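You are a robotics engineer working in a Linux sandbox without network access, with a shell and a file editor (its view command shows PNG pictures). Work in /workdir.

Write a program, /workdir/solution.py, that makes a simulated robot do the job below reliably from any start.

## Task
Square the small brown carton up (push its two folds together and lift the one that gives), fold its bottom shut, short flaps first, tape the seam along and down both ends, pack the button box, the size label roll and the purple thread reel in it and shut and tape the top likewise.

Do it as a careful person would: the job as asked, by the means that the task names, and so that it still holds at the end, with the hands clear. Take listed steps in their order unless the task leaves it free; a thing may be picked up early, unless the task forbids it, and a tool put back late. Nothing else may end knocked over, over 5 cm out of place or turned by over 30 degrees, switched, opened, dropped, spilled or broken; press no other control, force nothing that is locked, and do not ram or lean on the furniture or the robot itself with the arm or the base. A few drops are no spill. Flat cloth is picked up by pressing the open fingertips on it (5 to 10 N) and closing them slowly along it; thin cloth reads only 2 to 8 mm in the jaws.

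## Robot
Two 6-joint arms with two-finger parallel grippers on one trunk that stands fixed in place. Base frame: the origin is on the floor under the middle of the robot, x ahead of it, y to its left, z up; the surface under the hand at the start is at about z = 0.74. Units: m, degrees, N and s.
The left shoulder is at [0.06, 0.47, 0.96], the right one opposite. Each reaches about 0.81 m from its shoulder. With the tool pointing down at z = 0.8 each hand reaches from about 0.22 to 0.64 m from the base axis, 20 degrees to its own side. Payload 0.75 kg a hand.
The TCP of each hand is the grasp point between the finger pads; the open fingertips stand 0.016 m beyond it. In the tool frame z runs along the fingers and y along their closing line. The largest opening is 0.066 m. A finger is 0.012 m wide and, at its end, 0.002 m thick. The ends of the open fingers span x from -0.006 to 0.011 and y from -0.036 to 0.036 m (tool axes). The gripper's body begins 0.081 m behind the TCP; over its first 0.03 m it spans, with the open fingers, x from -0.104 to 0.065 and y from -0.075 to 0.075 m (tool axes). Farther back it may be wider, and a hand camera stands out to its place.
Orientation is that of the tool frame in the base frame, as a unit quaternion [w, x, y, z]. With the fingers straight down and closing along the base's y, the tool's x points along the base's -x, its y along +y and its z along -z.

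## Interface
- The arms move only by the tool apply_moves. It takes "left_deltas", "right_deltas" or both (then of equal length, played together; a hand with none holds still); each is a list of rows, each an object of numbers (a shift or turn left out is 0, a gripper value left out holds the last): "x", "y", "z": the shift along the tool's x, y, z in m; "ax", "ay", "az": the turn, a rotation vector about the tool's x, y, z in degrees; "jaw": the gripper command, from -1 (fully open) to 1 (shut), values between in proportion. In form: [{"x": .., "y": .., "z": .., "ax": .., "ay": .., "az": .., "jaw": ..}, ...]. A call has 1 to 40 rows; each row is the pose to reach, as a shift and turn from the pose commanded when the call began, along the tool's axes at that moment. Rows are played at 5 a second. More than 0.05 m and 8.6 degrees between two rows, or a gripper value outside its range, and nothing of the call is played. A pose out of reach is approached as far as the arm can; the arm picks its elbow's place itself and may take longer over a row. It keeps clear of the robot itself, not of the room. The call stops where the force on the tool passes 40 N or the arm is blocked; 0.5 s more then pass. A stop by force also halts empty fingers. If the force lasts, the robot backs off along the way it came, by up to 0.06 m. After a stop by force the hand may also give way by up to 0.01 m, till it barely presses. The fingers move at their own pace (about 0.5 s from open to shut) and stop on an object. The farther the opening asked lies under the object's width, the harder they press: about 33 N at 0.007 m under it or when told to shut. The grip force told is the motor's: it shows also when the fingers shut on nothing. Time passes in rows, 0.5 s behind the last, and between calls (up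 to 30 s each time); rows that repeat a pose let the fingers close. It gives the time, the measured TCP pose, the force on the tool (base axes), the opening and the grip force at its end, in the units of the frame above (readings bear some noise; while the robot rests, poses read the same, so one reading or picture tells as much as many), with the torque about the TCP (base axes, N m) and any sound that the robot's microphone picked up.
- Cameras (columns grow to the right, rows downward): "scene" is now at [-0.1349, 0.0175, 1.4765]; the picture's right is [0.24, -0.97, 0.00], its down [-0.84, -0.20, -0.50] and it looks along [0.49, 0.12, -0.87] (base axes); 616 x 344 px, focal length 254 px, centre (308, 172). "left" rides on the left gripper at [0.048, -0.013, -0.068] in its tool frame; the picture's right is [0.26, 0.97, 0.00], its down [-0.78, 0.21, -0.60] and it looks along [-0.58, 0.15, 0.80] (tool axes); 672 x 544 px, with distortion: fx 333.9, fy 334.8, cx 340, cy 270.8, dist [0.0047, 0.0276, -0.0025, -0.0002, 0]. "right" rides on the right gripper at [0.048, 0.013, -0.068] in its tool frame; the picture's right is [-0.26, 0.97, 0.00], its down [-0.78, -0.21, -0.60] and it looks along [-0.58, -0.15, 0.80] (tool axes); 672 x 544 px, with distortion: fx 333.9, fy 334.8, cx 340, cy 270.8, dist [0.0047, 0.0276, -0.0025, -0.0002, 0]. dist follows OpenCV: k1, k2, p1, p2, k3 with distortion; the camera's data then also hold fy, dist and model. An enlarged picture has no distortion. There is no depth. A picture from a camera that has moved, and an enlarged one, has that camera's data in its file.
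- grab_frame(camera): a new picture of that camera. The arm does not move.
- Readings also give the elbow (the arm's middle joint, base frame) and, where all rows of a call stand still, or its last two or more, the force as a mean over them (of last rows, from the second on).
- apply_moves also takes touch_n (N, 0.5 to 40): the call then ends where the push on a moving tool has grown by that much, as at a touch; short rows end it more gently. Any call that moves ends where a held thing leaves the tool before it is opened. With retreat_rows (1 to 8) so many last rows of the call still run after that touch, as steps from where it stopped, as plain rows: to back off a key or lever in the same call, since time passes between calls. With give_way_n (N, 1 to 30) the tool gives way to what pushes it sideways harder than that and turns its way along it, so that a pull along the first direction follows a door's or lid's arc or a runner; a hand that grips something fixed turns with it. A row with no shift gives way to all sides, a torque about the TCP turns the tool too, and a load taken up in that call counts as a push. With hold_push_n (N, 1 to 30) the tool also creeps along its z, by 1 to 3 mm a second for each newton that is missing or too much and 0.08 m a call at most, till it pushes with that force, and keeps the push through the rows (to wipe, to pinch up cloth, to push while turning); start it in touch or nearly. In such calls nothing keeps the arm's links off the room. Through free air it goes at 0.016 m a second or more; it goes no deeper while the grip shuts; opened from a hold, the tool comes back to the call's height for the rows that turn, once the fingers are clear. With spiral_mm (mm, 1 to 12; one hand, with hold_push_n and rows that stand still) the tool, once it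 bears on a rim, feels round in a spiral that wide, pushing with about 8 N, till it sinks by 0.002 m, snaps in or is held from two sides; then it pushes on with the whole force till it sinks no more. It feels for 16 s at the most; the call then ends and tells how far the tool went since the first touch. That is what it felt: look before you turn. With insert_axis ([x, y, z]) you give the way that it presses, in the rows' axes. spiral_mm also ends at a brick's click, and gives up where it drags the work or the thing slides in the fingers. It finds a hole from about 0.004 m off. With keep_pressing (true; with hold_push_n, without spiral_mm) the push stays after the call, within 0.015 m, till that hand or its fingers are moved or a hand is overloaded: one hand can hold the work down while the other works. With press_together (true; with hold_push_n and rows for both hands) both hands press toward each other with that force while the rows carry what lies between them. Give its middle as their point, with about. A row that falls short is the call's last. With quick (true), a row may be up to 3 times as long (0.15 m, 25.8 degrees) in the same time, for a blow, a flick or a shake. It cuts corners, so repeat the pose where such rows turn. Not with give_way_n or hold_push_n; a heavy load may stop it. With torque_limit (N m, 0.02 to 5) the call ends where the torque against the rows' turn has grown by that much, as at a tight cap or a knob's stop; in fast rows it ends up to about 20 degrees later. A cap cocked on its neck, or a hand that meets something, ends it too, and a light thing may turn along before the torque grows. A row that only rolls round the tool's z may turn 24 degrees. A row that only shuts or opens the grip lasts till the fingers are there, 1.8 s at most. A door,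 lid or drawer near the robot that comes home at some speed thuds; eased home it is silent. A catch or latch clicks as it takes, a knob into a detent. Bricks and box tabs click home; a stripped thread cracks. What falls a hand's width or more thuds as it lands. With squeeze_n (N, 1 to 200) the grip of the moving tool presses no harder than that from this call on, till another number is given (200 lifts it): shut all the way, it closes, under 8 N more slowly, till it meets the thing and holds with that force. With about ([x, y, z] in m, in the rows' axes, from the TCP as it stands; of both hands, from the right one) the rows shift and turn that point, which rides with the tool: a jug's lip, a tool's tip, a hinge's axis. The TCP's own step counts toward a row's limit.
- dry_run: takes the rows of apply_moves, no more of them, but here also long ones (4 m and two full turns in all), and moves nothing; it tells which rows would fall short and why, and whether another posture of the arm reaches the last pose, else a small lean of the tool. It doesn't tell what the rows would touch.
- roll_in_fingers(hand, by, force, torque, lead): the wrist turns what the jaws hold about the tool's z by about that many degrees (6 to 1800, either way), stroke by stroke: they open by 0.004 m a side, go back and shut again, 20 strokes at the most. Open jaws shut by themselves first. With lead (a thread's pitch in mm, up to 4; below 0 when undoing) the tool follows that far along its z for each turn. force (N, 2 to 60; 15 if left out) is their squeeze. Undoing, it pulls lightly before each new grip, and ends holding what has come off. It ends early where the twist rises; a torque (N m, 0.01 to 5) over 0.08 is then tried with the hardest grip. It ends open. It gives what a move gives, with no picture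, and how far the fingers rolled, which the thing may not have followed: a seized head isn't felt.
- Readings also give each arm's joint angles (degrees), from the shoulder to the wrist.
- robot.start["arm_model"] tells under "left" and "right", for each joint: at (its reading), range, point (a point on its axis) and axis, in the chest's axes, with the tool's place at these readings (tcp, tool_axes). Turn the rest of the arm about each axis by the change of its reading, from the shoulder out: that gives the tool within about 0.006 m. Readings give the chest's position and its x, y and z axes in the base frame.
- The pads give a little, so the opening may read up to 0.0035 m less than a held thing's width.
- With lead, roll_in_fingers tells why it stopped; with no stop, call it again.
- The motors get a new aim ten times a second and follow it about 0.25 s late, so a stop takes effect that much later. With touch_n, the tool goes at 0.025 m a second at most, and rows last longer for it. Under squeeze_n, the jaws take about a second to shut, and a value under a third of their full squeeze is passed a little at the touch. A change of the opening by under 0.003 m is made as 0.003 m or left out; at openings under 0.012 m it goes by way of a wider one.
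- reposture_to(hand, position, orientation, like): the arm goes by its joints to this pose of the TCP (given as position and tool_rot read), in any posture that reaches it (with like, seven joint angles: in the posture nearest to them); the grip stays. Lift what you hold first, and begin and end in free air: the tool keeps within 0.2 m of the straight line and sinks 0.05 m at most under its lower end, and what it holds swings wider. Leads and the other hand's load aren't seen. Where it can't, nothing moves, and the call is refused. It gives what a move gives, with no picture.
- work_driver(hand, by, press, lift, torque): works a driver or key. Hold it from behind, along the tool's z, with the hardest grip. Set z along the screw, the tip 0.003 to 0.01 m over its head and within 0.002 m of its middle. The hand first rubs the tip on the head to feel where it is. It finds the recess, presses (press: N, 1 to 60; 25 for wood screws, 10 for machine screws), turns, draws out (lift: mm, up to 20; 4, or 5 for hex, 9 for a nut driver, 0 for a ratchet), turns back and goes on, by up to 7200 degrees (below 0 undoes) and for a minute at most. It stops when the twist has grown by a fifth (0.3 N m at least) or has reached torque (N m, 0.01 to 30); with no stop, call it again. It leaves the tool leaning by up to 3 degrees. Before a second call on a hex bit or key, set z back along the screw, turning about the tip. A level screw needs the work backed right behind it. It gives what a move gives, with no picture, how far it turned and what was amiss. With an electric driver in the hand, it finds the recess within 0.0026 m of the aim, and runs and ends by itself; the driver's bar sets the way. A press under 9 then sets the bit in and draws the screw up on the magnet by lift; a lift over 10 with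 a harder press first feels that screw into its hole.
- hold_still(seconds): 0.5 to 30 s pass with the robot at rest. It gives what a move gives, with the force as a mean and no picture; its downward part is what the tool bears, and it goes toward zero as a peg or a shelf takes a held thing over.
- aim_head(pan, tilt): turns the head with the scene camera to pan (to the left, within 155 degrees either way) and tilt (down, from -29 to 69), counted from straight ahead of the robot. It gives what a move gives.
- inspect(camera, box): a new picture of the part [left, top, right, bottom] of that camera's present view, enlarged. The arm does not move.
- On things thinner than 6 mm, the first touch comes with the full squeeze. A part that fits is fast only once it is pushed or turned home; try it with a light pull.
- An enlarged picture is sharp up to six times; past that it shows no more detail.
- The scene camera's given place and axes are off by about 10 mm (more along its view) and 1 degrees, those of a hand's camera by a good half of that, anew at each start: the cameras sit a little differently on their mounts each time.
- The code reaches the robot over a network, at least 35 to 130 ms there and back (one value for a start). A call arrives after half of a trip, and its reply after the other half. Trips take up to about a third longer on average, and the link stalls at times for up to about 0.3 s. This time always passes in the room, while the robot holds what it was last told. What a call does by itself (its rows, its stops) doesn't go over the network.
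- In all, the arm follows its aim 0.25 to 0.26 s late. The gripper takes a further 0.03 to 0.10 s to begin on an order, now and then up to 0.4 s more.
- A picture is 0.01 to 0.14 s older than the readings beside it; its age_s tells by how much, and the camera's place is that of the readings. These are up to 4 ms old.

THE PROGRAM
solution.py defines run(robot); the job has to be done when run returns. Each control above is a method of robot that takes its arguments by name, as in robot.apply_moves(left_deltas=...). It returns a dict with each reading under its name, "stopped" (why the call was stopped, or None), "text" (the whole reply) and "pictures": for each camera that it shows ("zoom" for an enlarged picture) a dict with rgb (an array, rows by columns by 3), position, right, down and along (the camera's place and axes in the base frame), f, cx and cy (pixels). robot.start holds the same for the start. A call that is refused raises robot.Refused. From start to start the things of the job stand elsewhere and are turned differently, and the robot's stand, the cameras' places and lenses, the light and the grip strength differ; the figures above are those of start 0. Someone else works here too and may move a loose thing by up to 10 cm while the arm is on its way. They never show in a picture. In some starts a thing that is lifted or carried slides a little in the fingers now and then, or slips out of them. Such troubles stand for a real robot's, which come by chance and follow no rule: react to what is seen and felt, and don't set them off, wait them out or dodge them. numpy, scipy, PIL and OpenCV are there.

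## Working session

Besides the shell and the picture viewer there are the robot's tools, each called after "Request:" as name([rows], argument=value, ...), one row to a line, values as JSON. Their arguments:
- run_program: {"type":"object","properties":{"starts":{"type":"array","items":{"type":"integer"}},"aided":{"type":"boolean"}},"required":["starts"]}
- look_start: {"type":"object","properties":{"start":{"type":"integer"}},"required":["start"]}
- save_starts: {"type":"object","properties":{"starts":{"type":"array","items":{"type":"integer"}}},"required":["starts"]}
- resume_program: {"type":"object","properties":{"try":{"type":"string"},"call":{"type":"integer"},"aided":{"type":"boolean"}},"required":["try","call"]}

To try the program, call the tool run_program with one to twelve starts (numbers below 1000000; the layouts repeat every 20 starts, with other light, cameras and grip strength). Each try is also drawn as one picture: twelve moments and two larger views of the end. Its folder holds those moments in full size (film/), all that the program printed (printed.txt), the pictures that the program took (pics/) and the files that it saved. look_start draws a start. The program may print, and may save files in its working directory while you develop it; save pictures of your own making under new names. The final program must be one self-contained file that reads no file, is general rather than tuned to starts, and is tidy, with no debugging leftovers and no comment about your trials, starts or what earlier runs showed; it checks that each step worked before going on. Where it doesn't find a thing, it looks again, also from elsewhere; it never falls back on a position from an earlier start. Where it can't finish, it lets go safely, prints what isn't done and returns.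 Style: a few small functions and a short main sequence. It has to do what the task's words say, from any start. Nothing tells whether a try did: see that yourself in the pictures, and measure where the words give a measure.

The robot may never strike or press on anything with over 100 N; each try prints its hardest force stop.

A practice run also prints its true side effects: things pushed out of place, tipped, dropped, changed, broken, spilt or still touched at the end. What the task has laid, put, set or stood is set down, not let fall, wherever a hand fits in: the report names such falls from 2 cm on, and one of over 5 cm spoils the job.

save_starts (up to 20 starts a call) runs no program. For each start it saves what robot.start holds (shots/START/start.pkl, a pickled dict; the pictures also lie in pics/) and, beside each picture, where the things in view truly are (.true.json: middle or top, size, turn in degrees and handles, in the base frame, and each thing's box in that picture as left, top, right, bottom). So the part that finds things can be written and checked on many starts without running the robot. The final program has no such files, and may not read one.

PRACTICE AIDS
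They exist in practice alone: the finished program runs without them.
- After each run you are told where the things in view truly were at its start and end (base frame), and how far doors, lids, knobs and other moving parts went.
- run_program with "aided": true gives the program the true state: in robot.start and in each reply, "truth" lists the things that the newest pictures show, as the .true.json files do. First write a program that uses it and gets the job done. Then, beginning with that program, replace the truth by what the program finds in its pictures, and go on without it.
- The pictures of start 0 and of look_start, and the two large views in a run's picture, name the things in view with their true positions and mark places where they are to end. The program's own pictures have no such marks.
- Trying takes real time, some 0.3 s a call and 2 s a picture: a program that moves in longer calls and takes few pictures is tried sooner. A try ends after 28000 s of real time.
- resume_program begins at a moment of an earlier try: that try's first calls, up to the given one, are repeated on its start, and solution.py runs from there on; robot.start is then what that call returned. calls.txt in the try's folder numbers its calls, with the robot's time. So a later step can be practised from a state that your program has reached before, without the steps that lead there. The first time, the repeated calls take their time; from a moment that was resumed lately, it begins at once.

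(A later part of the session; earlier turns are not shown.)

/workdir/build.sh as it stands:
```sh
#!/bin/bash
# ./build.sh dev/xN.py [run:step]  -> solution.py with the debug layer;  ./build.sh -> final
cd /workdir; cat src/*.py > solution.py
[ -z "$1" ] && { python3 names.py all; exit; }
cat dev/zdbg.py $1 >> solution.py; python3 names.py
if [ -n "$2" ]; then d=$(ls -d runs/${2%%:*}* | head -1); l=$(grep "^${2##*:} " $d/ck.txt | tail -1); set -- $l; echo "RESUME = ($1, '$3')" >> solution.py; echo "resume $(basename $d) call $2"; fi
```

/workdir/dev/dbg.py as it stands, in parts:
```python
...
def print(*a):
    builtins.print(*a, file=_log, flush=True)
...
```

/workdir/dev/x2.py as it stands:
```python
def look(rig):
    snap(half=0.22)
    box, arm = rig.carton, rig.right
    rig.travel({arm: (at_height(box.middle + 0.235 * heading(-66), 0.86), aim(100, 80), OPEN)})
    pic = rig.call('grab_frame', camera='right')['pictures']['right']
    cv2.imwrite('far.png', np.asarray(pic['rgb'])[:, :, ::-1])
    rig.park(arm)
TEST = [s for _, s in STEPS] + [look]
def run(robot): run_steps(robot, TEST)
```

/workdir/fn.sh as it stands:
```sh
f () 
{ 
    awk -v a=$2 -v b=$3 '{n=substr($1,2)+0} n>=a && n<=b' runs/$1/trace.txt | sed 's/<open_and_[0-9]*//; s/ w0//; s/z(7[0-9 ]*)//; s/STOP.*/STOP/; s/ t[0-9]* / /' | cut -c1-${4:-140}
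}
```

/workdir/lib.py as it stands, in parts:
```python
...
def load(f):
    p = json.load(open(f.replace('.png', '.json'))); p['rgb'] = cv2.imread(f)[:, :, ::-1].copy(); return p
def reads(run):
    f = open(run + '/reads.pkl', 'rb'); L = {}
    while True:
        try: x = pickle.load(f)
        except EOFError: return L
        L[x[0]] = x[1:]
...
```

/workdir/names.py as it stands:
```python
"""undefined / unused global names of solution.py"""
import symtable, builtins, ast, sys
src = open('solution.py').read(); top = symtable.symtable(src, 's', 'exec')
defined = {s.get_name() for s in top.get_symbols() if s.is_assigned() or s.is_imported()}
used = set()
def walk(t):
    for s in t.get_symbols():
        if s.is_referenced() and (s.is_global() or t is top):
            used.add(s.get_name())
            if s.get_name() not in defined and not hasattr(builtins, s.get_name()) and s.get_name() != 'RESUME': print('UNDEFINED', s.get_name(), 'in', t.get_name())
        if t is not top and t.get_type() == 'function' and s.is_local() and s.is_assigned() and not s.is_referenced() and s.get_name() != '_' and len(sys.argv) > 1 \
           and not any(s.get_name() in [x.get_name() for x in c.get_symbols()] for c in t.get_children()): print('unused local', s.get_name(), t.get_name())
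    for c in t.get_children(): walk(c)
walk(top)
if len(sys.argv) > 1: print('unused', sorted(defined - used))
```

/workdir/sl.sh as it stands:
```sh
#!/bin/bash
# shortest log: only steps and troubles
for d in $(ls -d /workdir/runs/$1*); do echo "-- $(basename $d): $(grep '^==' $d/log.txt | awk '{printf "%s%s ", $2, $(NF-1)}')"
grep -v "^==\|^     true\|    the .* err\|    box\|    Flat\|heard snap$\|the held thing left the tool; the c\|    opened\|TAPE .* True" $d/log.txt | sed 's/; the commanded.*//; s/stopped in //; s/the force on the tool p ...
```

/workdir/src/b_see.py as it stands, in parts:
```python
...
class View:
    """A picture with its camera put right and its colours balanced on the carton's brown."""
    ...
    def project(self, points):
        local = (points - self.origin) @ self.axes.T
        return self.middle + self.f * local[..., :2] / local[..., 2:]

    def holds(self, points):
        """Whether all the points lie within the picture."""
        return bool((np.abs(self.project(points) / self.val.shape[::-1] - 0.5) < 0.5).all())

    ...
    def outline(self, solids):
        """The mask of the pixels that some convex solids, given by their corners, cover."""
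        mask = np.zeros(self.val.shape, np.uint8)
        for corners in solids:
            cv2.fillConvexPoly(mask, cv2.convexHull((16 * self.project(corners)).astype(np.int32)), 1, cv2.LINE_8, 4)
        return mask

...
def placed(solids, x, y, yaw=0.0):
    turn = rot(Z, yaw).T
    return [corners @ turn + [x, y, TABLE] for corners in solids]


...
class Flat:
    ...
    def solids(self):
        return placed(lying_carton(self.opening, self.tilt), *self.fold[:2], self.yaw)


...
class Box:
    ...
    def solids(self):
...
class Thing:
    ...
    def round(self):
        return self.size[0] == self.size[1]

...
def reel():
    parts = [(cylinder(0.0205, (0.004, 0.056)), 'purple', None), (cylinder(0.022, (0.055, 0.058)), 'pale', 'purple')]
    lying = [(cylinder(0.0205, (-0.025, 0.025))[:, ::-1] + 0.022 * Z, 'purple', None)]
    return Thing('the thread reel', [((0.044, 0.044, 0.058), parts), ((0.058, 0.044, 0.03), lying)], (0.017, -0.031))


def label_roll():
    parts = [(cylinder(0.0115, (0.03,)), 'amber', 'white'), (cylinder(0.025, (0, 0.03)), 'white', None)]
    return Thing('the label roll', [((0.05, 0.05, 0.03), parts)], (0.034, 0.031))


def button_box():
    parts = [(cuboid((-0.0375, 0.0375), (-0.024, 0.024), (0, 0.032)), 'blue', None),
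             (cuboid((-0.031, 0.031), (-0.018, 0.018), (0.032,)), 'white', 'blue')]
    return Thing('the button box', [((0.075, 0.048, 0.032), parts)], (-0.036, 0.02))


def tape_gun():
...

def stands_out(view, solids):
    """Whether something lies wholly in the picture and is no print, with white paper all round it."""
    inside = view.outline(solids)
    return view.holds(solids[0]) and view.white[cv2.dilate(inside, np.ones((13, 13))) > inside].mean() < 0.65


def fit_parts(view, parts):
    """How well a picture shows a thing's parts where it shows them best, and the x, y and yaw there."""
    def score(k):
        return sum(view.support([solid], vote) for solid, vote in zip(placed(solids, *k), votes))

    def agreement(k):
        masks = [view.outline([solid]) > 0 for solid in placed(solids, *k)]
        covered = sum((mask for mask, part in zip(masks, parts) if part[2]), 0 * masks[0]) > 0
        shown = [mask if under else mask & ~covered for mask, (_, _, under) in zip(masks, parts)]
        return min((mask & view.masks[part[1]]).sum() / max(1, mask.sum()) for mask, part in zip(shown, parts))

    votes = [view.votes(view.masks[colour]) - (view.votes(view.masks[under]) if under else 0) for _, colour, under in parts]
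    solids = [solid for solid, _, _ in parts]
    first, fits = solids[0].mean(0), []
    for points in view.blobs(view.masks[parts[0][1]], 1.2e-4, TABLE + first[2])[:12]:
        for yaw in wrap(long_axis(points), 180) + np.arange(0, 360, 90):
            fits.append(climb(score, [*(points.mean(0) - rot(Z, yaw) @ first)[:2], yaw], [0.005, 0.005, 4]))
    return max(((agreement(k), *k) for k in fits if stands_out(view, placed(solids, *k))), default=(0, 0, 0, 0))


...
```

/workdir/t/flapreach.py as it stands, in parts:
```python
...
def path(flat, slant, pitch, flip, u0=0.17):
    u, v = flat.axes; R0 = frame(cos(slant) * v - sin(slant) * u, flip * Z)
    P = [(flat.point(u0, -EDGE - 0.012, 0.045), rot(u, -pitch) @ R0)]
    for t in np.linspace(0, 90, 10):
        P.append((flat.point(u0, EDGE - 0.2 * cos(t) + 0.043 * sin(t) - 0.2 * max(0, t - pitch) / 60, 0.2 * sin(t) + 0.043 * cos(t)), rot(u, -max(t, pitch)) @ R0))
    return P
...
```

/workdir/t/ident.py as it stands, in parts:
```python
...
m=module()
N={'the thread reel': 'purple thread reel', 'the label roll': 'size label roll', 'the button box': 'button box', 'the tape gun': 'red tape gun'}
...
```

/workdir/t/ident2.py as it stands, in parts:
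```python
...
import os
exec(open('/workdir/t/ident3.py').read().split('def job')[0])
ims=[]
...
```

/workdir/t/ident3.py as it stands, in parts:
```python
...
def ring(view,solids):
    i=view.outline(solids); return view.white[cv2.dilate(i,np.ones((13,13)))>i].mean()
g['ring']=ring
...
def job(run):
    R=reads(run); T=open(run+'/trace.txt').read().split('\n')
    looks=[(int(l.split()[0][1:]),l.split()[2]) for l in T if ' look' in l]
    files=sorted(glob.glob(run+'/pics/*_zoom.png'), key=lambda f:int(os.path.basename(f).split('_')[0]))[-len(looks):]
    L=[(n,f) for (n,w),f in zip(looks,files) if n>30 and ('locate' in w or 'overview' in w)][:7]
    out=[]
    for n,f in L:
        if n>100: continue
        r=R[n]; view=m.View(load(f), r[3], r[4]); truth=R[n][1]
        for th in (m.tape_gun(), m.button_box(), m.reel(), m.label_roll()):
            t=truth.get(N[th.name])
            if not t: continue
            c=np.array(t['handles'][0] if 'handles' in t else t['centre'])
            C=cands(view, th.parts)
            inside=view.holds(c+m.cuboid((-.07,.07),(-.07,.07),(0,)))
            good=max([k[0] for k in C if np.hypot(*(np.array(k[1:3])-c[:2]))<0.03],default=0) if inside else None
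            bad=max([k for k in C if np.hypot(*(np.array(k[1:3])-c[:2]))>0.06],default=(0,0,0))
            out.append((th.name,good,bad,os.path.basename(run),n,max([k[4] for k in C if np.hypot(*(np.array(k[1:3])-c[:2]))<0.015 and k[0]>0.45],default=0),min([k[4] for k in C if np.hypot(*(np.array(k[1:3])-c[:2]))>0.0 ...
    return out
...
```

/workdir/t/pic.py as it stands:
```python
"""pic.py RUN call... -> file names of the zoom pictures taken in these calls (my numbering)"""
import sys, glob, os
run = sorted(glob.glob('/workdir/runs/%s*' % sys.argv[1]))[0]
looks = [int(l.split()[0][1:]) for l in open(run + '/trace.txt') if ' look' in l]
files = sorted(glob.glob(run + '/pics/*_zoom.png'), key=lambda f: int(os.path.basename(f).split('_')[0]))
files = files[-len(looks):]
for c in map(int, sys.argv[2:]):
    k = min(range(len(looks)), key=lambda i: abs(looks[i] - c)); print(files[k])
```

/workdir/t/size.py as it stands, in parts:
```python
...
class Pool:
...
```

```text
truly, at the start (base frame, m): small brown carton middle [0.392, -0.161, 0.742], turned -92.0 degrees; button box middle [0.299, -0.001, 0.756], turned -90.0 degrees; small brown carton inside top [0.35, -0.16, 0.808], turned -92.0 degrees; size label roll middle [0.407, 0.067, 0.755], turned 43.0 degrees; purple thread reel middle [0.492, 0.034, 0.769], turned 34.0 degrees; red tape gun middle [0.431, -0.475, 0.769], turned 5.0 degrees; green thumb knob middle [0.349, 0.21, 0.757], turned -90.0 degrees; small brown carton back top flap middle [0.47, -0.293, 0.75], turned to 0.0 degrees (shut 90.0, open 0.0); blue thumb knob middle [0.401, 0.21, 0.757], turned -90.0 degrees; small brown carton back wall middle [0.388, -0.291, 0.75], turned to 178.0 degrees (shut 90.0, open 0.0); yellow thumb knob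 middle [0.453, 0.21, 0.757], turned -90.0 degrees; tension spring middle [0.349, 0.26, 0.757], turned -90.0 degrees; small brown carton back bottom flap middle [0.307, -0.288, 0.75], turned to 0.0 degrees (shut 90.0, open 0.0); spring peg board middle [0.427, 0.235, 0.747], turned -90.0 degrees; tension spring middle [0.401, 0.26, 0.757], turned -90.0 degrees; small brown carton left bottom flap middle [0.316, -0.129, 0.748], turned to 0.0 degrees (shut 90.0, open 0.0)
truly, at the end (base frame, m): small brown carton middle [0.392, -0.161, 0.742], turned -92.0 degrees; button box middle [0.299, -0.001, 0.756], turned -90.0 degrees; small brown carton inside top [0.35, -0.16, 0.808], turned -92.0 degrees; size label roll middle [0.407, 0.067, 0.755], turned 43.0 degrees; purple thread reel middle [0.492, 0.034, 0.769], turned 34.0 degrees; tension spring middle [0.349, 0.26, 0.757], turned -90.0 degrees; eyelet bar middle [0.362, 0.44, 0.75], turned -88.0 degrees; tension spring middle [0.401, 0.26, 0.757], turned -90.0 degrees; green thumb knob middle [0.349, 0.21, 0.757], turned -90.0 degrees; red tape gun middle [0.431, -0.475, 0.769], turned 5.0 degrees; blue thumb knob middle [0.401, 0.21, 0.757], turned -90.0 degrees; tension spring middle [0.453, 0.26, 0.757], turned -90.0 degrees; yellow t-shirt middle [0.436, -0.707, 0.763], its own corners (two of the hem, then the upper outer ends) [[0.347, -0.727, 0.742], [0.417, -0.786, 0.755], [0.491, -0.795, 0.751], [0.401, -0.606, 0.741]], the middle of its top edge [0.543, -0.74, 0.754], 24% lying open; spring peg board middle [0.427, 0.235, 0.747], turned -90.0 degrees; small brown carton right bottom flap middle [0.31, -0.319, 0.744], turned to -0.0 degrees (shut 90.0, open 0.0); yellow thumb knob middle [0.453, 0.21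, 0.757], turned -90.0 degrees
truly, parts that move: small brown carton back top flap turns from 90 (shut) to 0 (open) degrees: 0 at the start, 0 to 0 on the way, 0 at the end; small brown carton back wall turns from 90 (shut) to 0 (open) degrees: 178 at the start, 178 to 178 on the way, 178 at the end; small brown carton back bottom flap turns from 90 (shut) to 0 (open) degrees: 0 at the start, 0 to 0 on the way, 0 at the end; small brown carton left bottom flap turns from 90 (shut) to 0 (open) degrees: 0 at the start, 0 to 0 on the way, 0 at the end; small brown carton front bottom flap turns from 90 (shut) to 0 (open) degrees: 0 at the start, 0 to 0 on the way, 0 at the end; small brown carton left wall turns from 90 (shut) to 0 (open) degrees: 2 at the start, 2 to 2 on the way, 2 at the end; small brown carton left top flap turns from 90 (shut) to 0 (open) degrees: 0 at the start, 0 to 0 on the way, 0 at the end; small brown carton front top flap turns from 90 (shut) to 0 (open) degrees: 0 at the start, 0 to 0 on the way, 0 at the end

start 106: the program ran to its end; ended at 58 s after 53 calls; force stops 0; side effects: none; picture: runs/098_start106/film.png
truly, at the start (base frame, m): small brown carton middle [0.477, -0.115, 0.742], turned -90.0 degrees; button box middle [0.369, 0.05, 0.756], turned -152.0 degrees; small brown carton inside top [0.435, -0.115, 0.808], turned -90.0 degrees; size label roll middle [0.498, 0.131, 0.755], turned 73.0 degrees; purple thread reel middle [0.507, 0.04, 0.769], turned -40.0 degrees; small brown carton back bottom flap middle [0.396, -0.245, 0.75], turned to 0.0 degrees (shut 90.0, open 0.0); small brown carton back wall middle [0.477, -0.245, 0.75], turned to 178.0 degrees (shut 90.0, open 0.0); small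 brown carton front bottom flap middle [0.396, -0.115, 0.742], turned to 0.0 degrees (shut 90.0, open 0.0); small brown carton left bottom flap middle [0.4, -0.085, 0.748], turned to 0.0 degrees (shut 90.0, open 0.0); green thumb knob middle [0.449, 0.21, 0.757], turned -90.0 degrees; small brown carton left wall middle [0.477, -0.085, 0.748], turned to 2.0 degrees (shut 90.0, open 0.0); small brown carton back top flap middle [0.558, -0.245, 0.75], turned to 0.0 degrees (shut 90.0, open 0.0); tension spring middle [0.449, 0.26, 0.757], turned -90.0 degrees; blue thumb knob middle [0.501, 0.21, 0.757], turned -90.0 degrees; small brown carton front top flap middle [0.558, -0.115, 0.742], turned to 0.0 degrees (shut 90.0, open 0.0); small brown carton left top flap middle [0.554, -0.085, 0.748], turned to 0.0 degrees (shut 90.0, open 0.0)
truly, at the end (base frame, m): small brown carton middle [0.477, -0.115, 0.742], turned -90.0 degrees; button box middle [0.369, 0.05, 0.756], turned -152.0 degrees; small brown carton inside top [0.435, -0.115, 0.808], turned -90.0 degrees; size label roll middle [0.498, 0.131, 0.755], turned 73.0 degrees; purple thread reel middle [0.507, 0.04, 0.769], turned -40.0 degrees; tension spring middle [0.449, 0.26, 0.757], turned -90.0 degrees; eyelet bar middle [0.462, 0.44, 0.75], turned -88.0 degrees; green thumb knob middle [0.449, 0.21, 0.757], turned -90.0 degrees; tension spring middle [0.501, 0.26, 0.757], turned -90.0 degrees; blue thumb knob middle [0.501, 0.21, 0.757], turned -90.0 degrees; red tape gun middle [0.526, -0.456, 0.769], turned 10.0 degrees; spring peg board middle [0.527, 0.235, 0.747], turned -90.0 degrees; tension spring middle [0.553, 0.26, 0.757], turned -90.0 degrees; yellow t-shirt middle [0.536, -0.707, 0.763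], its own corners (two of the hem, then the upper outer ends) [[0.447, -0.727, 0.742], [0.517, -0.786, 0.755], [0.592, -0.795, 0.751], [0.501, -0.606, 0.741]], the middle of its top edge [0.643, -0.74, 0.754], 24% lying open; small brown carton right bottom flap middle [0.4, -0.275, 0.744], turned to -0.0 degrees (shut 90.0, open 0.0)
truly, parts that move: small brown carton back bottom flap turns from 90 (shut) to 0 (open) degrees: 0 at the start, 0 to 0 on the way, 0 at the end; small brown carton back wall turns from 90 (shut) to 0 (open) degrees: 178 at the start, 178 to 178 on the way, 178 at the end; small brown carton front bottom flap turns from 90 (shut) to 0 (open) degrees: 0 at the start, 0 to 0 on the way, 0 at the end; small brown carton left bottom flap turns from 90 (shut) to 0 (open) degrees: 0 at the start, 0 to 0 on the way, 0 at the end; small brown carton left wall turns from 90 (shut) to 0 (open) degrees: 2 at the start, 2 to 2 on the way, 2 at the end; small brown carton back top flap turns from 90 (shut) to 0 (open) degrees: 0 at the start, 0 to 0 on the way, 0 at the end; small brown carton front top flap turns from 90 (shut) to 0 (open) degrees: 0 at the start, 0 to 0 on the way, 0 at the end; small brown carton left top flap turns from 90 (shut) to 0 (open) degrees: 0 at the start, 0 to 0 on the way, 0 at the end

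start 107: the program ran to its end; ended at 59 s after 54 calls; force stops 0; side effects: none; picture: runs/098_start107/film.png
truly, at the start (base frame, m): small brown carton middle [0.427, 0.035, 0.742], turned -90.0 degrees; button box middle [0.323, 0.178, 0.756], turned 143.0 degrees; small brown carton inside top [0.385, 0.035, 0.808], turned -90.0 degrees; size label roll middle [0.447, 0.23, 0.755], turned -90.0 degrees; purple thread reel middle [0.593, 0.256, 0.769], turned 13.0 degrees; small brown carton back bottom flap middle [0.346, -0.095, 0.75], turned to 0.0 degrees (shut 90.0, open 0.0); small brown carton front bottom flap middle [0.346, 0.035, 0.742], turned to 0.0 degrees (shut 90.0, open 0.0); small brown carton back wall middle [0.427, -0.095, 0.75], turned to 178.0 degrees (shut 90.0, open 0.0); small brown carton left bottom flap middle [0.35, 0.065, 0.748], turned to 0.0 degrees (shut 90.0, open 0.0); green thumb knob middle [0.399, 0.36, 0.757], turned -90.0 degrees; blue thumb knob middle [0.451, 0.36, 0.757], turned -90.0 degrees; small brown carton left wall middle [0.427, 0.065, 0.748], turned to 2.0 degrees (shut 90.0, open 0.0); tension spring middle [0.399, 0.41, 0.757], turned -90.0 degrees; yellow thumb knob middle [0.503, 0.36, 0.757], turned -90.0 degrees; small brown carton back top flap middle [0.508, -0.095, 0.75], turned to 0.0 degrees (shut 90.0, open 0.0); tension spring middle [0.451, 0.41, 0.757], turned -90.0 degrees
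truly, at the end (base frame, m): small brown carton middle [0.427, 0.035, 0.742], turned -90.0 degrees; button box middle [0.323, 0.178, 0.756], turned 143.0 degrees; small brown carton inside top [0.385, 0.035, 0.808], turned -90.0 degrees; size label roll middle [0.447, 0.23, 0.755], turned -90.0 degrees; purple thread reel middle [0.593, 0.256, 0.769], turned 13.0 degrees; green thumb knob middle [0.399, 0.36, 0.757], turned -90.0 degrees; tension spring middle [0.399, 0.41, 0.757], turned -90.0 degrees; blue thumb knob middle [0.451, 0.36, 0.757], turned -90.0 degrees; tension spring middle [0.451, 0.41, 0.757], turned -90.0 degrees; yellow t-shirt middle [0.486, -0.557, 0.763], its own corners (two of the hem, then the upper outer ends) [[0.397, -0.577, 0.742], [0.467, -0.636, 0.755], [0.541, -0.645, 0.751], [0.451, -0.456, 0.741]], the middle of its top edge [0.593, -0.59, 0.754], 24% lying open; spring peg board middle [0.477, 0.385, 0.747], turned -90.0 degrees; yellow thumb knob middle [0.503, 0.36, 0.757], turned -90.0 degrees; tension spring middle [0.503, 0.41, 0.757], turned -90.0 degrees; eyelet bar middle [0.412, 0.59, 0.75], turned -88.0 degrees; red thumb knob middle [0.555, 0.36, 0.757], turned -90.0 degrees; tension spring middle [0.555, 0.41, 0.757], turned -90.0 degrees
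truly, parts that move: small brown carton back bottom flap turns from 90 (shut) to 0 (open) degrees: 0 at the start, 0 to 0 on the way, 0 at the end; small brown carton front bottom flap turns from 90 (shut) to 0 (open) degrees: 0 at the start, 0 to 0 on the way, 0 at the end; small brown carton back wall turns from 90 (shut) to 0 (open) degrees: 178 at the start, 178 to 178 on the way, 178 at the end; small brown carton left bottom flap turns from 90 (shut) to 0 (open) degrees: 0 at the start, 0 to 0 on the way, 0 at the end; small brown carton left wall turns from 90 (shut) to 0 (open) degrees: 2 at the start, 2 to 2 on the way, 2 at the end; small brown carton back top flap turns from 90 (shut) to 0 (open) degrees: 0 at the start, 0 to 0 on the way, 0 at the end; small brown carton left top flap turns from 90 (shut) to 0 (open) degrees: 0 at the start, 0 to 0 on the way, 0 at the end; small brown carton front top flap turns from 90 (shut) to 0 (open) degrees: 0 at the start, 0 to 0 on the way, 0 at the end

start 108: the program ran to its end; ended at 56 s after 53 calls; force stops 0; side effects: none; picture: runs/098_start108/film.png
truly, at the start (base frame, m): small brown carton middle [0.353, -0.155, 0.742], turned -84.0 degrees; button box middle [0.515, 0.116, 0.756], turned 68.0 degrees; small brown carton inside top [0.311, -0.159, 0.808], turned -84.0 degrees; size label roll middle [0.369, 0.071, 0.755], turned -30.0 degrees; purple thread reel middle [0.497, 0.021, 0.769], turned 119.0 degrees; small brown carton back wall middle [0.366, -0.284, 0.75], turned to 178.0 degrees (shut 90.0, open 0.0); small brown carton back bottom flap middle [0.285, -0.292, 0.75], turned to 0.0 degrees (shut 90.0, open 0.0); small brown carton back top flap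 middle [0.447, -0.276, 0.75], turned to 0.0 degrees (shut 90.0, open 0.0); small brown carton left wall middle [0.35, -0.125, 0.748], turned to 2.0 degrees (shut 90.0, open 0.0); small brown carton front bottom flap middle [0.272, -0.163, 0.742], turned to 0.0 degrees (shut 90.0, open 0.0); small brown carton front top flap middle [0.434, -0.147, 0.742], turned to 0.0 degrees (shut 90.0, open 0.0); small brown carton left bottom flap middle [0.273, -0.133, 0.748], turned to 0.0 degrees (shut 90.0, open 0.0); small brown carton left top flap middle [0.427, -0.117, 0.748], turned to 0.0 degrees (shut 90.0, open 0.0); carton leaflet middle [0.636, -0.16, 0.873], turned -90.0 degrees; green thumb knob middle [0.349, 0.21, 0.757], turned -90.0 degrees; blue thumb knob middle [0.401, 0.21, 0.757], turned -90.0 degrees
truly, at the end (base frame, m): small brown carton middle [0.353, -0.155, 0.742], turned -84.0 degrees; button box middle [0.515, 0.116, 0.756], turned 68.0 degrees; small brown carton inside top [0.311, -0.159, 0.808], turned -84.0 degrees; size label roll middle [0.369, 0.071, 0.755], turned -30.0 degrees; purple thread reel middle [0.497, 0.021, 0.769], turned 119.0 degrees; tension spring middle [0.349, 0.26, 0.757], turned -90.0 degrees; eyelet bar middle [0.362, 0.44, 0.75], turned -88.0 degrees; tension spring middle [0.401, 0.26, 0.757], turned -90.0 degrees; green thumb knob middle [0.349, 0.21, 0.757], turned -90.0 degrees; blue thumb knob middle [0.401, 0.21, 0.757], turned -90.0 degrees; tension spring middle [0.453, 0.26, 0.757], turned -90.0 degrees; yellow t-shirt middle [0.436, -0.707, 0.763], its own corners (two of the hem, then the upper outer ends) [[0.347, -0.727, 0.742], [0.417, -0.786, 0.755], [0.491, -0.795, 0.751], [0.401, -0.606, 0.741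]], the middle of its top edge [0.543, -0.74, 0.754], 24% lying open; spring peg board middle [0.427, 0.235, 0.747], turned -90.0 degrees; small brown carton right bottom flap middle [0.292, -0.322, 0.744], turned to -0.0 degrees (shut 90.0, open 0.0); yellow thumb knob middle [0.453, 0.21, 0.757], turned -90.0 degrees; small brown carton back bottom flap middle [0.285, -0.292, 0.75], turned to 0.0 degrees (shut 90.0, open 0.0)
truly, parts that move: small brown carton back wall turns from 90 (shut) to 0 (open) degrees: 178 at the start, 178 to 178 on the way, 178 at the end; small brown carton back bottom flap turns from 90 (shut) to 0 (open) degrees: 0 at the start, 0 to 0 on the way, 0 at the end; small brown carton back top flap turns from 90 (shut) to 0 (open) degrees: 0 at the start, 0 to 0 on the way, 0 at the end; small brown carton left wall turns from 90 (shut) to 0 (open) degrees: 2 at the start, 2 to 2 on the way, 2 at the end; small brown carton front bottom flap turns from 90 (shut) to 0 (open) degrees: 0 at the start, 0 to 0 on the way, 0 at the end; small brown carton front top flap turns from 90 (shut) to 0 (open) degrees: 0 at the start, 0 to 0 on the way, 0 at the end; small brown carton left bottom flap turns from 90 (shut) to 0 (open) degrees: 0 at the start, 0 to 0 on the way, 0 at the end; small brown carton left top flap turns from 90 (shut) to 0 (open) degrees: 0 at the start, 0 to 0 on the way, 0 at the end

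start 109: the program ran to its end; ended at 59 s after 54 calls; force stops 0; side effects: none; picture: runs/098_start109/film.png
truly, at the start (base frame, m): small brown carton middle [0.392, -0.007, 0.742], turned -91.0 degrees; button box middle [0.338, 0.154, 0.756], turned -165.0 degrees; small brown carton inside top [0.35, -0.006, 0.808], turned -91.0 degrees; size label roll middle [0.476, 0.189, 0.755], turned 77.0 degrees; purple thread reel middle [0.55, 0.195, 0.769], turned -101.0 degrees; small brown carton back bottom flap middle [0.308, -0.135, 0.75], turned to 0.0 degrees (shut 90.0, open 0.0); small brown carton back wall middle [0.389, -0.137, 0.75], turned to 178.0 degrees (shut 90.0, open 0.0); small brown carton front bottom flap middle [0.311, -0.005, 0.742], turned to 0.0 degrees (shut 90.0, open 0.0); small brown carton back top flap middle [0.47, -0.139, 0.75], turned to 0.0 degrees (shut 90.0, open 0.0); small brown carton left bottom flap middle [0.315, 0.025, 0.748], turned to 0.0 degrees (shut 90.0, open 0.0); small brown carton left wall middle [0.393, 0.023, 0.748], turned to 2.0 degrees (shut 90.0, open 0.0); small brown carton front top flap middle [0.473, -0.009, 0.742], turned to 0.0 degrees (shut 90.0, open 0.0); small brown carton left top flap middle [0.47, 0.021, 0.748], turned to 0.0 degrees (shut 90.0, open 0.0); green thumb knob middle [0.399, 0.31, 0.757], turned -90.0 degrees; blue thumb knob middle [0.451, 0.31, 0.757], turned -90.0 degrees; tension spring middle [0.399, 0.36, 0.757], turned -90.0 degrees
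truly, at the end (base frame, m): small brown carton middle [0.392, -0.007, 0.742], turned -91.0 degrees; button box middle [0.338, 0.154, 0.756], turned -165.0 degrees; small brown carton inside top [0.35, -0.006, 0.808], turned -91.0 degrees; size label roll middle [0.476, 0.189, 0.755], turned 77.0 degrees; purple thread reel middle [0.55, 0.195, 0.769], turned -101.0 degrees; tension spring middle [0.399, 0.36, 0.757], turned -90.0 degrees; green thumb knob middle [0.399, 0.31, 0.757], turned -90.0 degrees; tension spring middle [0.451, 0.36, 0.757], turned -90.0 degrees; blue thumb knob middle [0.451, 0.31, 0.757], turned -90.0 degrees; yellow t-shirt middle [0.486, -0.607, 0.763], its own corners (two of the hem, then the upper outer ends) [[0.397, -0.627, 0.742], [0.467, -0.686, 0.755], [0.541, -0.695, 0.751], [0.451, -0.506, 0.741]], the middle of its top edge [0.593, -0.64, 0.754], 24% lying open; spring peg board middle [0.477, 0.335, 0.747], turned -90.0 degrees; red tape gun middle [0.447, -0.378, 0.769], turned 13.0 degrees; tension spring middle [0.503, 0.36, 0.757], turned -90.0 degrees; yellow thumb knob middle [0.503, 0.31, 0.757], turned -90.0 degrees; eyelet bar middle [0.412, 0.54, 0.75], turned -88.0 degrees; tension spring middle [0.555, 0.36, 0.757], turned -90.0 degrees
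truly, parts that move: small brown carton back bottom flap turns from 90 (shut) to 0 (open) degrees: 0 at the start, 0 to 0 on the way, 0 at the end; small brown carton back wall turns from 90 (shut) to 0 (open) degrees: 178 at the start, 178 to 178 on the way, 178 at the end; small brown carton front bottom flap turns from 90 (shut) to 0 (open) degrees: 0 at the start, 0 to 0 on the way, 0 at the end; small brown carton back top flap turns from 90 (shut) to 0 (open) degrees: 0 at the start, 0 to 0 on the way, 0 at the end; small brown carton left bottom flap turns from 90 (shut) to 0 (open) degrees: 0 at the start, 0 to 0 on the way, 0 at the end; small brown carton left wall turns from 90 (shut) to 0 (open) degrees: 2 at the start, 2 to 2 on the way, 2 at the end; small brown carton front top flap turns from 90 (shut) to 0 (open) degrees: 0 at the start, 0 to 0 on the way, 0 at the end; small brown carton left top flap turns from 90 (shut) to 0 (open) degrees: 0 at the start, 0 to 0 on the way, 0 at the end

start 110: the program ran to its end; ended at 61 s after 54 calls; force stops 0; side effects: none; picture: runs/098_start110/film.png
truly, at the start (base frame, m): small brown carton middle [0.377, -0.115, 0.742], turned -90.0 degrees; button box middle [0.303, 0.113, 0.756], turned 119.0 degrees; small brown carton inside top [0.335, -0.115, 0.808], turned -90.0 degrees; size label roll middle [0.464, 0.099, 0.755], turned 118.0 degrees; purple thread reel middle [0.543, 0.099, 0.769], turned 142.0 degrees; small brown carton back wall middle [0.377, -0.245, 0.75], turned to 178.0 degrees (shut 90.0, open 0.0); small brown carton back bottom flap middle [0.296, -0.245, 0.75], turned to 0.0 degrees (shut 90.0, open 0.0); small brown carton back top flap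 middle [0.458, -0.245, 0.75], turned to 0.0 degrees (shut 90.0, open 0.0); green thumb knob middle [0.349, 0.21, 0.757], turned -90.0 degrees; blue thumb knob middle [0.401, 0.21, 0.757], turned -90.0 degrees; small brown carton left wall middle [0.377, -0.085, 0.748], turned to 2.0 degrees (shut 90.0, open 0.0); small brown carton front bottom flap middle [0.296, -0.115, 0.742], turned to 0.0 degrees (shut 90.0, open 0.0); small brown carton left bottom flap middle [0.3, -0.085, 0.748], turned to 0.0 degrees (shut 90.0, open 0.0); small brown carton front top flap middle [0.458, -0.115, 0.742], turned to 0.0 degrees (shut 90.0, open 0.0); yellow thumb knob middle [0.453, 0.21, 0.757], turned -90.0 degrees; tension spring middle [0.349, 0.26, 0.757], turned -90.0 degrees
truly, at the end (base frame, m): small brown carton middle [0.377, -0.115, 0.742], turned -90.0 degrees; button box middle [0.303, 0.113, 0.756], turned 119.0 degrees; small brown carton inside top [0.335, -0.115, 0.808], turned -90.0 degrees; size label roll middle [0.464, 0.099, 0.755], turned 118.0 degrees; purple thread reel middle [0.543, 0.099, 0.769], turned 142.0 degrees; tension spring middle [0.349, 0.26, 0.757], turned -90.0 degrees; eyelet bar middle [0.362, 0.44, 0.75], turned -88.0 degrees; tension spring middle [0.401, 0.26, 0.757], turned -90.0 degrees; green thumb knob middle [0.349, 0.21, 0.757], turned -90.0 degrees; red tape gun middle [0.426, -0.456, 0.769], turned 10.0 degrees; blue thumb knob middle [0.401, 0.21, 0.757], turned -90.0 degrees; tension spring middle [0.453, 0.26, 0.757], turned -90.0 degrees; yellow t-shirt middle [0.436, -0.707, 0.763], its own corners (two of the hem, then the upper outer ends) [[0.347, -0.727, 0.742], [0.417, -0.786, 0.755], [0.491, -0.795, 0.751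], [0.401, -0.606, 0.741]], the middle of its top edge [0.543, -0.74, 0.754], 24% lying open; spring peg board middle [0.427, 0.235, 0.747], turned -90.0 degrees; yellow thumb knob middle [0.453, 0.21, 0.757], turned -90.0 degrees; tension spring middle [0.505, 0.26, 0.757], turned -90.0 degrees
truly, parts that move: small brown carton back wall turns from 90 (shut) to 0 (open) degrees: 178 at the start, 178 to 178 on the way, 178 at the end; small brown carton back bottom flap turns from 90 (shut) to 0 (open) degrees: 0 at the start, 0 to 0 on the way, 0 at the end; small brown carton back top flap turns from 90 (shut) to 0 (open) degrees: 0 at the start, 0 to 0 on the way, 0 at the end; small brown carton left wall turns from 90 (shut) to 0 (open) degrees: 2 at the start, 2 to 2 on the way, 2 at the end; small brown carton front bottom flap turns from 90 (shut) to 0 (open) degrees: 0 at the start, 0 to 0 on the way, 0 at the end; small brown carton left bottom flap turns from 90 (shut) to 0 (open) degrees: 0 at the start, 0 to 0 on the way, 0 at the end; small brown carton front top flap turns from 90 (shut) to 0 (open) degrees: 0 at the start, 0 to 0 on the way, 0 at the end; small brown carton left top flap turns from 90 (shut) to 0 (open) degrees: 0 at the start, 0 to 0 on the way, 0 at the end
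```

```bash
cd /workdir; grep -h "FAILED" runs/098*/log.txt; grep -H "err" runs/098*/log.txt | grep -v Flat | sed 's/runs.098_start//; s/.log.txt://' | awk '{s=$0; match(s,/err \(([-0-9]+) ([-0-9]+)\)/,a); if (a[1]*a[1]+a[2]*a[2]>49) print s}'; python3 - <<'E'
s=open('/workdir/t/ident3.py').read()
s=s.replace("return view.white[cv2.dilate(i,np.ones((13,13)))>i].mean()","return 1-view.table[cv2.dilate(i,np.ones((13,13)))>i].mean()").replace("[:7]","[:10]").replace("k[0]>0.28","k[0]>0.3")
open('/workdir/t/ident4.py','w').write(s)
E
python3 t/ident4.py 098 097 094 2>&1 | cut -c1-220
```

```text
100    the tape gun (386 -446) -6 err (-8 -2)
102    the thread reel (478 171) 300 err (-7 4)
104    the tape gun (360 -498) -8 err (11 4)
106    the tape gun (444 -488) 10 err (7 1)
108    the tape gun (453 -485) -5 err (14 -1)
108    the button box (524 120) 248 err (9 4)
108    the thread reel (505 24) 274 err (8 3)
108    the label roll (377 74) 341 err (8 3)
109    the thread reel (551 188) 286 err (1 -7)
110    the thread reel (544 92) 276 err (1 -7)
113    the tape gun (328 -600) 11 err (13 1)
the thread reel 121 median 0.9 low 0.8/097113/52 0.8/098101/52 0.81/097113/41 0.81/097113/46 
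   false 0/0/0/098113/52 0/0/0/098113/49 0/0/0/098113/46 0/0/0/098113/45
   ring true max [0.64 0.64 0.65 0.65] false min [1 1 1 1]
the label roll 123 median 0.72 low 0.56/097113/41 0.56/097113/46 0.56/09730/42 0.56/098113/41 
   false 0.73/471/419/098113/52 0.73/467/424/097113/52 0.72/461/615/098102/53 0.71/574/524/098106/52
   ring true max [0.47 0.47 0.47 0.48] false min [0.98 0.98 0.99 0.99]
the button box 107 median 0.79 low 0.62/09465/41 0.62/098113/52 0.65/097113/52 0.66/09422/42 
   false 0.22/495/379/098110/53 0.21/598/393/098106/52 0.21/480/496/098102/53 0.2/555/273/09772/41
   ring true max [0.57 0.58 0.6  0.6 ] false min [1 1 1 1]
the tape gun 80 median 0.9 low 0.82/098106/41 0.83/09756/44 0.85/09756/42 0.85/098101/49 
   false 0.17/627/-485/098108/41 0.17/621/-488/09428/41 0.17/590/-369/098102/50 0.17/578/-485/098101/49
   ring true max [0.53 0.53 0.54 0.54] false min [1 1 1 1]
```

```bash
cd /workdir && python3 - <<'E'
p='src/b_see.py'; s=open(p).read()
old=s[s.index("def stands_out"):s.index("def fit_parts")]
new='''def stands_out(view, solids):
    """Whether something lies wholly in the picture and on the carton's bench, not on a leaflet or another bench."""
    inside = view.outline(solids)
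    around = cv2.dilate(inside, np.ones((13, 13))) > inside
    return view.holds(solids[0]) and view.table[around].mean() > 0.1 and view.white[around].mean() < 0.65


'''
s=s.replace(old,new); open(p,'w').write(s)
E
./build.sh dev/x2.py >/dev/null; python3 t/ident4.py 098 097 094 2>&1 | cut -c1-220
cat > t/ring2.py <<'E'
"""table share round the true things in all later locate / has_moved pictures"""
import sys; sys.path.insert(0,'/workdir')
exec(open('/workdir/t/ident4.py').read().split('def job')[0])
def job(run):
    R=reads(run); T=open(run+'/trace.txt').read().split('\n')
    looks=[(int(l.split()[0][1:]),l.split()[2]) for l in T if ' look' in l]
    files=sorted(glob.glob(run+'/pics/*_zoom.png'), key=lambda f:int(os.path.basename(f).split('_')[0]))[-len(looks):]
    out=[]
    for (n,w),f in zip(looks,files):
        if n<50 or not ('locate' in w or 'has_moved' in w): continue
        r=R[n]; view=m.View(load(f), r[3], r[4]); fresh={t['name']:t for t in r[0].get('truth') or []}
        for th in (m.tape_gun(), m.button_box(), m.reel(), m.label_roll()):
            t=fresh.get(N[th.name])
            if not t: continue
            c=np.array(t['handles'][0] if 'handles' in t else t['centre'])
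            if norm(view.project(c)-view.middle)>45 or c[2]>0.8: continue
            box=fresh.get('small brown carton inside')
            out.append((round(1-ring(view,m.placed([s for s,_,_ in th.parts],c[0],c[1],t['yaw'])),2),th.name,w[8:17],os.path.basename(run),n,(c[:2]*1000).round().tolist()))
    return out
norm=np.linalg.norm
runs=[r for pre in sys.argv[1:] for r in sorted(glob.glob('/workdir/runs/%s*'%pre)) if os.path.exists(r+'/trace.txt')]
with Pool(4) as p: O=sorted(sum(p.map(job,runs),[]))
print(len(O)); [print(o) for o in O[:14]]
E
python3 t/ring2.py 097 094 092
```

```text
the thread reel 121 median 0.9 low 0.8/097113/52 0.8/098101/52 0.81/097113/41 0.81/097113/46 
   false 0/0/0/098113/52 0/0/0/098113/49 0/0/0/098113/46 0/0/0/098113/45
   ring true max [0.64 0.64 0.65 0.65] false min [1 1 1 1]
the label roll 123 median 0.72 low 0.56/097113/41 0.56/097113/46 0.56/09730/42 0.56/098113/41 
   false 0.07/415/-230/098103/49 0.07/395/-254/09755/42 0.04/448/-638/098101/41 0.04/433/-312/09441/42
   ring true max [0.47 0.47 0.47 0.48] false min [1 1 1 1]
the button box 107 median 0.79 low 0.62/09465/41 0.62/098113/52 0.65/097113/52 0.66/09422/42 
   false 0/0/0/098113/52 0/0/0/098113/49 0/0/0/098113/46 0/0/0/098113/45
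   ring true max [0.57 0.58 0.6  0.6 ] false min [1 1 1 1]
the tape gun 80 median 0.9 low 0.82/098106/41 0.83/09756/44 0.85/09756/42 0.85/098101/49 
   false 0.17/627/-485/098108/41 0.17/621/-488/09428/41 0.17/590/-369/098102/50 0.17/578/-485/098101/49
   ring true max [0.53 0.53 0.54 0.54] false min [1 1 1 1]
217
(np.float64(0.0), 'the thread reel', 'locate840', '097_start26', 333, [400.0, -161.0])
(np.float64(nan), 'the thread reel', 'locate840', '097_start26', 334, [400.0, -161.0])
(np.float64(0.0), 'the thread reel', 'has_moved', '097_start26', 341, [400.0, -161.0])
(np.float64(0.0), 'the thread reel', 'locate840', '097_start26', 356, [400.0, -161.0])
(np.float64(0.0), 'the thread reel', 'locate840', '097_start26', 358, [400.0, -161.0])
(np.float64(nan), 'the thread reel', 'locate840', '097_start26', 359, [400.0, -161.0])
(np.float64(0.0), 'the thread reel', 'has_moved', '097_start26', 365, [400.0, -161.0])
(np.float64(nan), 'the thread reel', 'locate840', '097_start26', 383, [401.0, -160.0])
(np.float64(nan), 'the thread reel', 'has_moved', '097_start26', 389, [401.0, -160.0])
(np.float64(0.0), 'the label roll', 'has_moved', '097_start43', 376, [393.0, -150.0])
(np.float64(0.0), 'the label roll', 'has_moved', '097_start43', 402, [393.0, -150.0])
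(np.float64(0.0), 'the label roll', 'has_moved', '097_start43', 428, [393.0, -150.0])
(np.float64(0.0), 'the label roll', 'has_moved', '097_start48', 355, [395.0, -139.0])
(np.float64(0.0), 'the label roll', 'has_moved', '097_start48', 369, [395.0, -139.0])<string>:11: RuntimeWarning: Mean of empty slice.
numpy/_core/_methods.py:144: RuntimeWarning: invalid value encountered in scalar divide
  ret = ret.dtype.type(ret / rcount)
<string>:11: RuntimeWarning: Mean of empty slice.
numpy/_core/_methods.py:144: RuntimeWarning: invalid value encountered in scalar divide
  ret = ret.dtype.type(ret / rcount)
<string>:11: RuntimeWarning: Mean of empty slice.
numpy/_core/_methods.py:144: RuntimeWarning: invalid value encountered in scalar divide
  ret = ret.dtype.type(ret / rcount)
<string>:11: RuntimeWarning: Mean of empty slice.
numpy/_core/_methods.py:144: RuntimeWarning: invalid value encountered in scalar divide
  ret = ret.dtype.type(ret / rcount)
```

```bash
cd /workdir && sed -i "s/or c\[2\]>0.8: continue/or c[2]>0.8 or c[1]<-0.075 and 'gun' not in th.name: continue/" t/ring2.py && python3 t/ring2.py 097 094 092 2>/dev/null | head -10; ./sl.sh 097_start72 200 60; grep -n "" runs/097_start72/log.txt | sed -n '/== 3/,/== 4/p;/== 11/,/== 12/p' | cut -c1-140 | head -80
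```

```text
0
-- 097_start72: 0#0 1#7 2#38 3#46 4#101 5#170 6#186 7#246 8#274 9#361 10#362 11#378 12#659 13#722 14#750 15#826 16#827 end#832 
    cal 8 9 (11 -4 11) [0.5 0.2 0.4] L [ 1.4 -0.  -0.4 -5.1 -1.8  0. ] R [ 0.3  0.1  0.2 -1.6 -2.5  0. ]
    drag
    GRIP True 11 -3
    GRIP True -3 -4
    GRIP True 11 -2
  #781 heard snap, rip
  #805 heard snap, rip
  #806 heard rip, snap
    GRIP True -2 -2
13:== 3 make_room #46 t=50
14:    Flat (395 -249) yaw -98.2 err (8 -1) -0.2
15:    the thread reel (485 10) 273 err (11 1)
16:    the label roll (546 -48) 346 err (13 1)
17:     true (387 -248 742) yaw -98.0 tilt 0 z [0.74, 0.743];baw=178.0 lw=2.0
18:== 4 open_and_stand #101 t=145
64:== 11 pack #378 t=884
65:    box #379 (402 -121) yaw -135.0 angle 91.4 flaps [0. 0.] err (7 1) 1.0 true angle 87.6
66:    box #391 (399 -124) yaw -212.9 angle 92.8 flaps [0. 0.] err (8 1) 0.1 true angle 87.6
67:    box #392 (399 -124) yaw -32.9 angle 92.5 flaps [0. 0.] err (8 1) 0.1 true angle 87.6
68:    the button box (339 21) 195 err (11 1)
69:    the thread reel (486 10) 281 err (12 1)
70:    the label roll (547 -47) 337 err (14 0)
71:    the thread reel (516 11) 274 err (11 1)
72:    box #423 (399 -124) yaw -32.9 angle 92.5 flaps [0. 0.] err (8 1) 0.1 true angle 87.6
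73:    the button box (339 21) 195 err (11 1)
74:    the thread reel (517 11) 266 err (12 1)
75:    the label roll (548 -46) 352 err (15 1)
76:    box #441 (399 -124) yaw -32.8 angle 92.5 flaps [0. 0.] err (8 1) 0.2 true angle 87.6
77:    box #453 (400 -125) yaw -33.0 angle 92.5 flaps [0. 0.] err (10 1) 0.0 true angle 87.6
78:    the button box (339 21) 195 err (11 1)
79:    the label roll (548 -47) 337 err (15 0)
80:    the label roll (549 15) 351 err (11 1)
81:    box #481 (400 -125) yaw -33.0 angle 92.5 flaps [0. 0.] err (10 1) -0.0 true angle 87.6
82:    the button box (339 22) 195 err (11 2)
83:    the label roll (550 15) 351 err (12 1)
84:    box #497 (399 -125) yaw -32.9 angle 92.5 flaps [0. 0.] err (9 1) 0.1 true angle 87.6
85:    box #508 (400 -126) yaw -32.8 angle 92.5 flaps [0. 0.] err (10 0) -0.8 true angle 87.6
86:    the button box (339 21) 195 err (11 1)
87:    the button box (569 5) 241 err (12 1)
88:    box #549 (399 -133) yaw -38.7 angle 92.5 flaps [0. 0.] err (9 1) -0.7 true angle 87.6
89:    the button box (569 5) 240 err (12 1)
90:    the button box (563 5) 241 err (12 1)
91:    box #578 (400 -133) yaw -38.7 angle 92.5 flaps [0. 0.] err (9 1) -0.7 true angle 87.6
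92:    the button box (563 4) 240 err (12 0)
93:    the button box (559 -1) 241 err (12 1)
94:    box #608 (400 -133) yaw -38.7 angle 92.5 flaps [0. 0.] err (9 1) -0.7 true angle 87.6
95:    the button box (559 -1) 241 err (12 1)
96:    the button box (559 -4) 240 err (12 1)
97:    box #634 (400 -133) yaw -38.7 angle 92.5 flaps [0. 0.] err (9 1) -0.7 true angle 87.6
98:    the button box (559 -4) 241 err (12 1)
99:    box #649 (400 -133) yaw -38.6 angle 92.5 flaps [0. 0.] err (9 1) -0.6 true angle 87.6
100:     true (431 -78 790) yaw -39.0 tilt 90 z [0.742, 0.838];babof=89.6 batf=0.9 baw=92.4 fbof=90.2 ftf=1.0 lbof=89.8 ltf=1.4 lw=87.6 rbof
101:== 12 fold_short_flaps #659 t=1384
```

```bash
cd /workdir && . ./fn.sh; f 097_start72 508 549 170; python3 t/pic.py 097_start72 508 549 634 649; ls -d runs/*start12 runs/*start32 runs/*start52
```

```text
#508 look396<see_box876
#509 look396<locate840
#510 look396<free_plac1553
#511 travel350<pick_up1528 |R (449 -165 999) e(-3 -1 -8) F(-7 -9 -3) w66
#512 travel350<pick_up1528 |R (348 23 964) e(-2 -1 -11) F(-4 -12 -2) w66
#513 pick_up1529<set_aside1579 |R (346 24 808) e(-3 0 -8) F(2 3 4) w66 || (428 -72 790) y-33 t90  babof=90 fbof=90 lbof=90 lw=88 rbof=90
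#514 settle338<pick_up1530 |R (348 23 809) e(-2 -2 -7) F(-2 0 -6) w66 || (430 -73 791) y-34 t90  babof=90 fbof=90 lbof=90 lw=88 rbof=90
#515 settle338<pick_up1530 |R (349 23 814) e(0 -1 -2) F(-1 -1 -6) w66 || (431 -73 791) y-34 t90  babof=90 fbof=90 lbof=90 lw=88 rbof=90
#516 settle338<pick_up1530 |R (350 23 817) e(0 -1 1) F(-1 3 -6) w66
#517 look396<has_moved852
#518 pick_up1531<set_aside1579 |R (351 25 760) e(1 1 4) F(-3 -6 4) w66 || (433 -74 790) y-35 t90  babof=90 fbof=90 lbof=90 lw=88 rbof=90
#519 grip255<take260 |R (352 25 761) e(3 1 5) F(-3 -9 5) w47
#520 pick_up1534<set_aside1579 |R (352 23 807) e(2 -1 1) F(1 6 -5) w47
#521 set_aside1580<pack1634 |R (355 24 973) e(5 0 -2) F(-1 0 -7) w47
#522 travel350<set_aside1581 |R (566 3 958) e(1 -1 -17) F(-1 0 1) w47
#523 set_down1540<set_aside1582 |R (560 1 821) e(-6 -4 -15) F(3 2 3) w47
#524 settle338<set_down1541 |R (564 3 830) e(-1 -1 -6) F(-14 -12 0) w47
#525 settle338<set_down1541 |R (566 5 834) e(1 0 -2) F(-16 -12 0) w47
#526 settle338<set_down1541 |R (566 3 834) e(0 -1 -2) F(15 11 -4) w47
#527 settle338<set_down1541 |R (566 3 835) e(1 -1 -1) F(-4 -3 -5) w47
#528 set_down1543<set_aside1582 |R (566 4 818) e(1 -1 4) F(3 1 3) w47
#529 lower246<set_down1544 |R (567 7 769) e(2 2 15) F(-1 0 -1) w47 STOP
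#530 lower246<set_down1544 |R (566 6 768) e(1 2 14) F(0 0 -1) w47 || (433 -74 790) y-35 t90  babof=90 fbof=90 ftf=2 lbof=90 lw=88 rbof=90 STOP
#531 lower246<set_down1544 |R (566 6 768) e(1 1 14) F(-6 -5 1) w47 || (433 -74 790) y-35 t90  babof=90 fbof=90 ftf=3 lbof=90 lw=88 rbof=90 STOP
#532 set_down1543<set_aside1582 |R (555 10 788) e(-1 1 0) F(16 12 -6) w47 || (433 -74 791) y-35 t90  babof=90 fbof=90 lbof=90 lw=88 rbof=90
#533 lower246<set_down1544 |R (556 10 777) e(-1 0 23) F(-2 0 -2) w47 STOP
#534 lower246<set_down1544 |R (561 16 778) e(5 7 24) F(-10 -7 8) w47 || (434 -74 790) y-35 t90  babof=90 fbof=90 ftf=2 lbof=90 lw=88 rbof=90
#535 set_down1543<set_aside1582 |R (575 3 784) e(1 3 10) F(-6 -4 -2) w47 || (436 -75 791) y-36 t90  babof=90 fbof=90 lbof=90 lw=88 rbof=90
#536 lower246<set_down1544 |R (575 3 781) e(1 4 27) F(-3 -2 -2) w47 STOP
#537 lower246<set_down1544 |R (580 6 779) e(6 7 25) F(-10 -5 10) w47 || (436 -74 790) y-36 t89  babof=90 fbof=90 ftf=3 lbof=90 lw=88 rbof=90
#538 set_down1543<set_aside1582 |R (563 -5 777) e(3 -1 3) F(15 10 -8) w47 || (430 -80 791) y-38 t90  babof=90 fbof=90 lbof=90 lw=88 rbof=90
#539 lower246<set_down1544 |R (568 0 778) e(7 4 24) F(-9 -6 8) w47 || (430 -79 790) y-38 t90  babof=90 fbof=90 ftf=2 lbof=90 lw=88 rbof=90
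#540 set_down1543<set_aside1582 |R (573 13 782) e(2 0 8) F(-16 -13 3) w47 || (430 -79 790) y-38 t90  babof=90 fbof=90 lbof=90 lw=88 rbof=90
#541 lower246<set_down1544 |R (574 16 767) e(4 3 13) F(-1 0 3) w47
#542 grip255<set_down1547 |R (574 16 767) e(4 3 13) F(-2 -2 3) w58
#543 set_down1548<set_aside1582 |R (567 5 840) e(2 1 4) F(6 5 -4) w58
#544 park355<withdraw370 |R (565 2 966) e(0 -2 -10) F(-4 -2 -6) w58
#545 travel350<park356 |R (432 -490 1089) e(-7 -2 5) F(8 -1 5) w58
#546 travel350<park356 |R (261 -542 1060) e(-9 -2 0) F(5 -2 4) w58
#547 park360<withdraw370
#548 look396<locate840
#549 look396<see_box876
/workdir/runs/097_start72/pics/560_zoom.png
/workdir/runs/097_start72/pics/602_zoom.png
/workdir/runs/097_start72/pics/689_zoom.png
/workdir/runs/097_start72/pics/705_zoom.png
runs/048_start12
runs/049_start12
runs/077_start12
runs/078_start12
runs/079_start12
runs/089_start12
runs/091_start12
runs/092_start32
runs/094_start52
```

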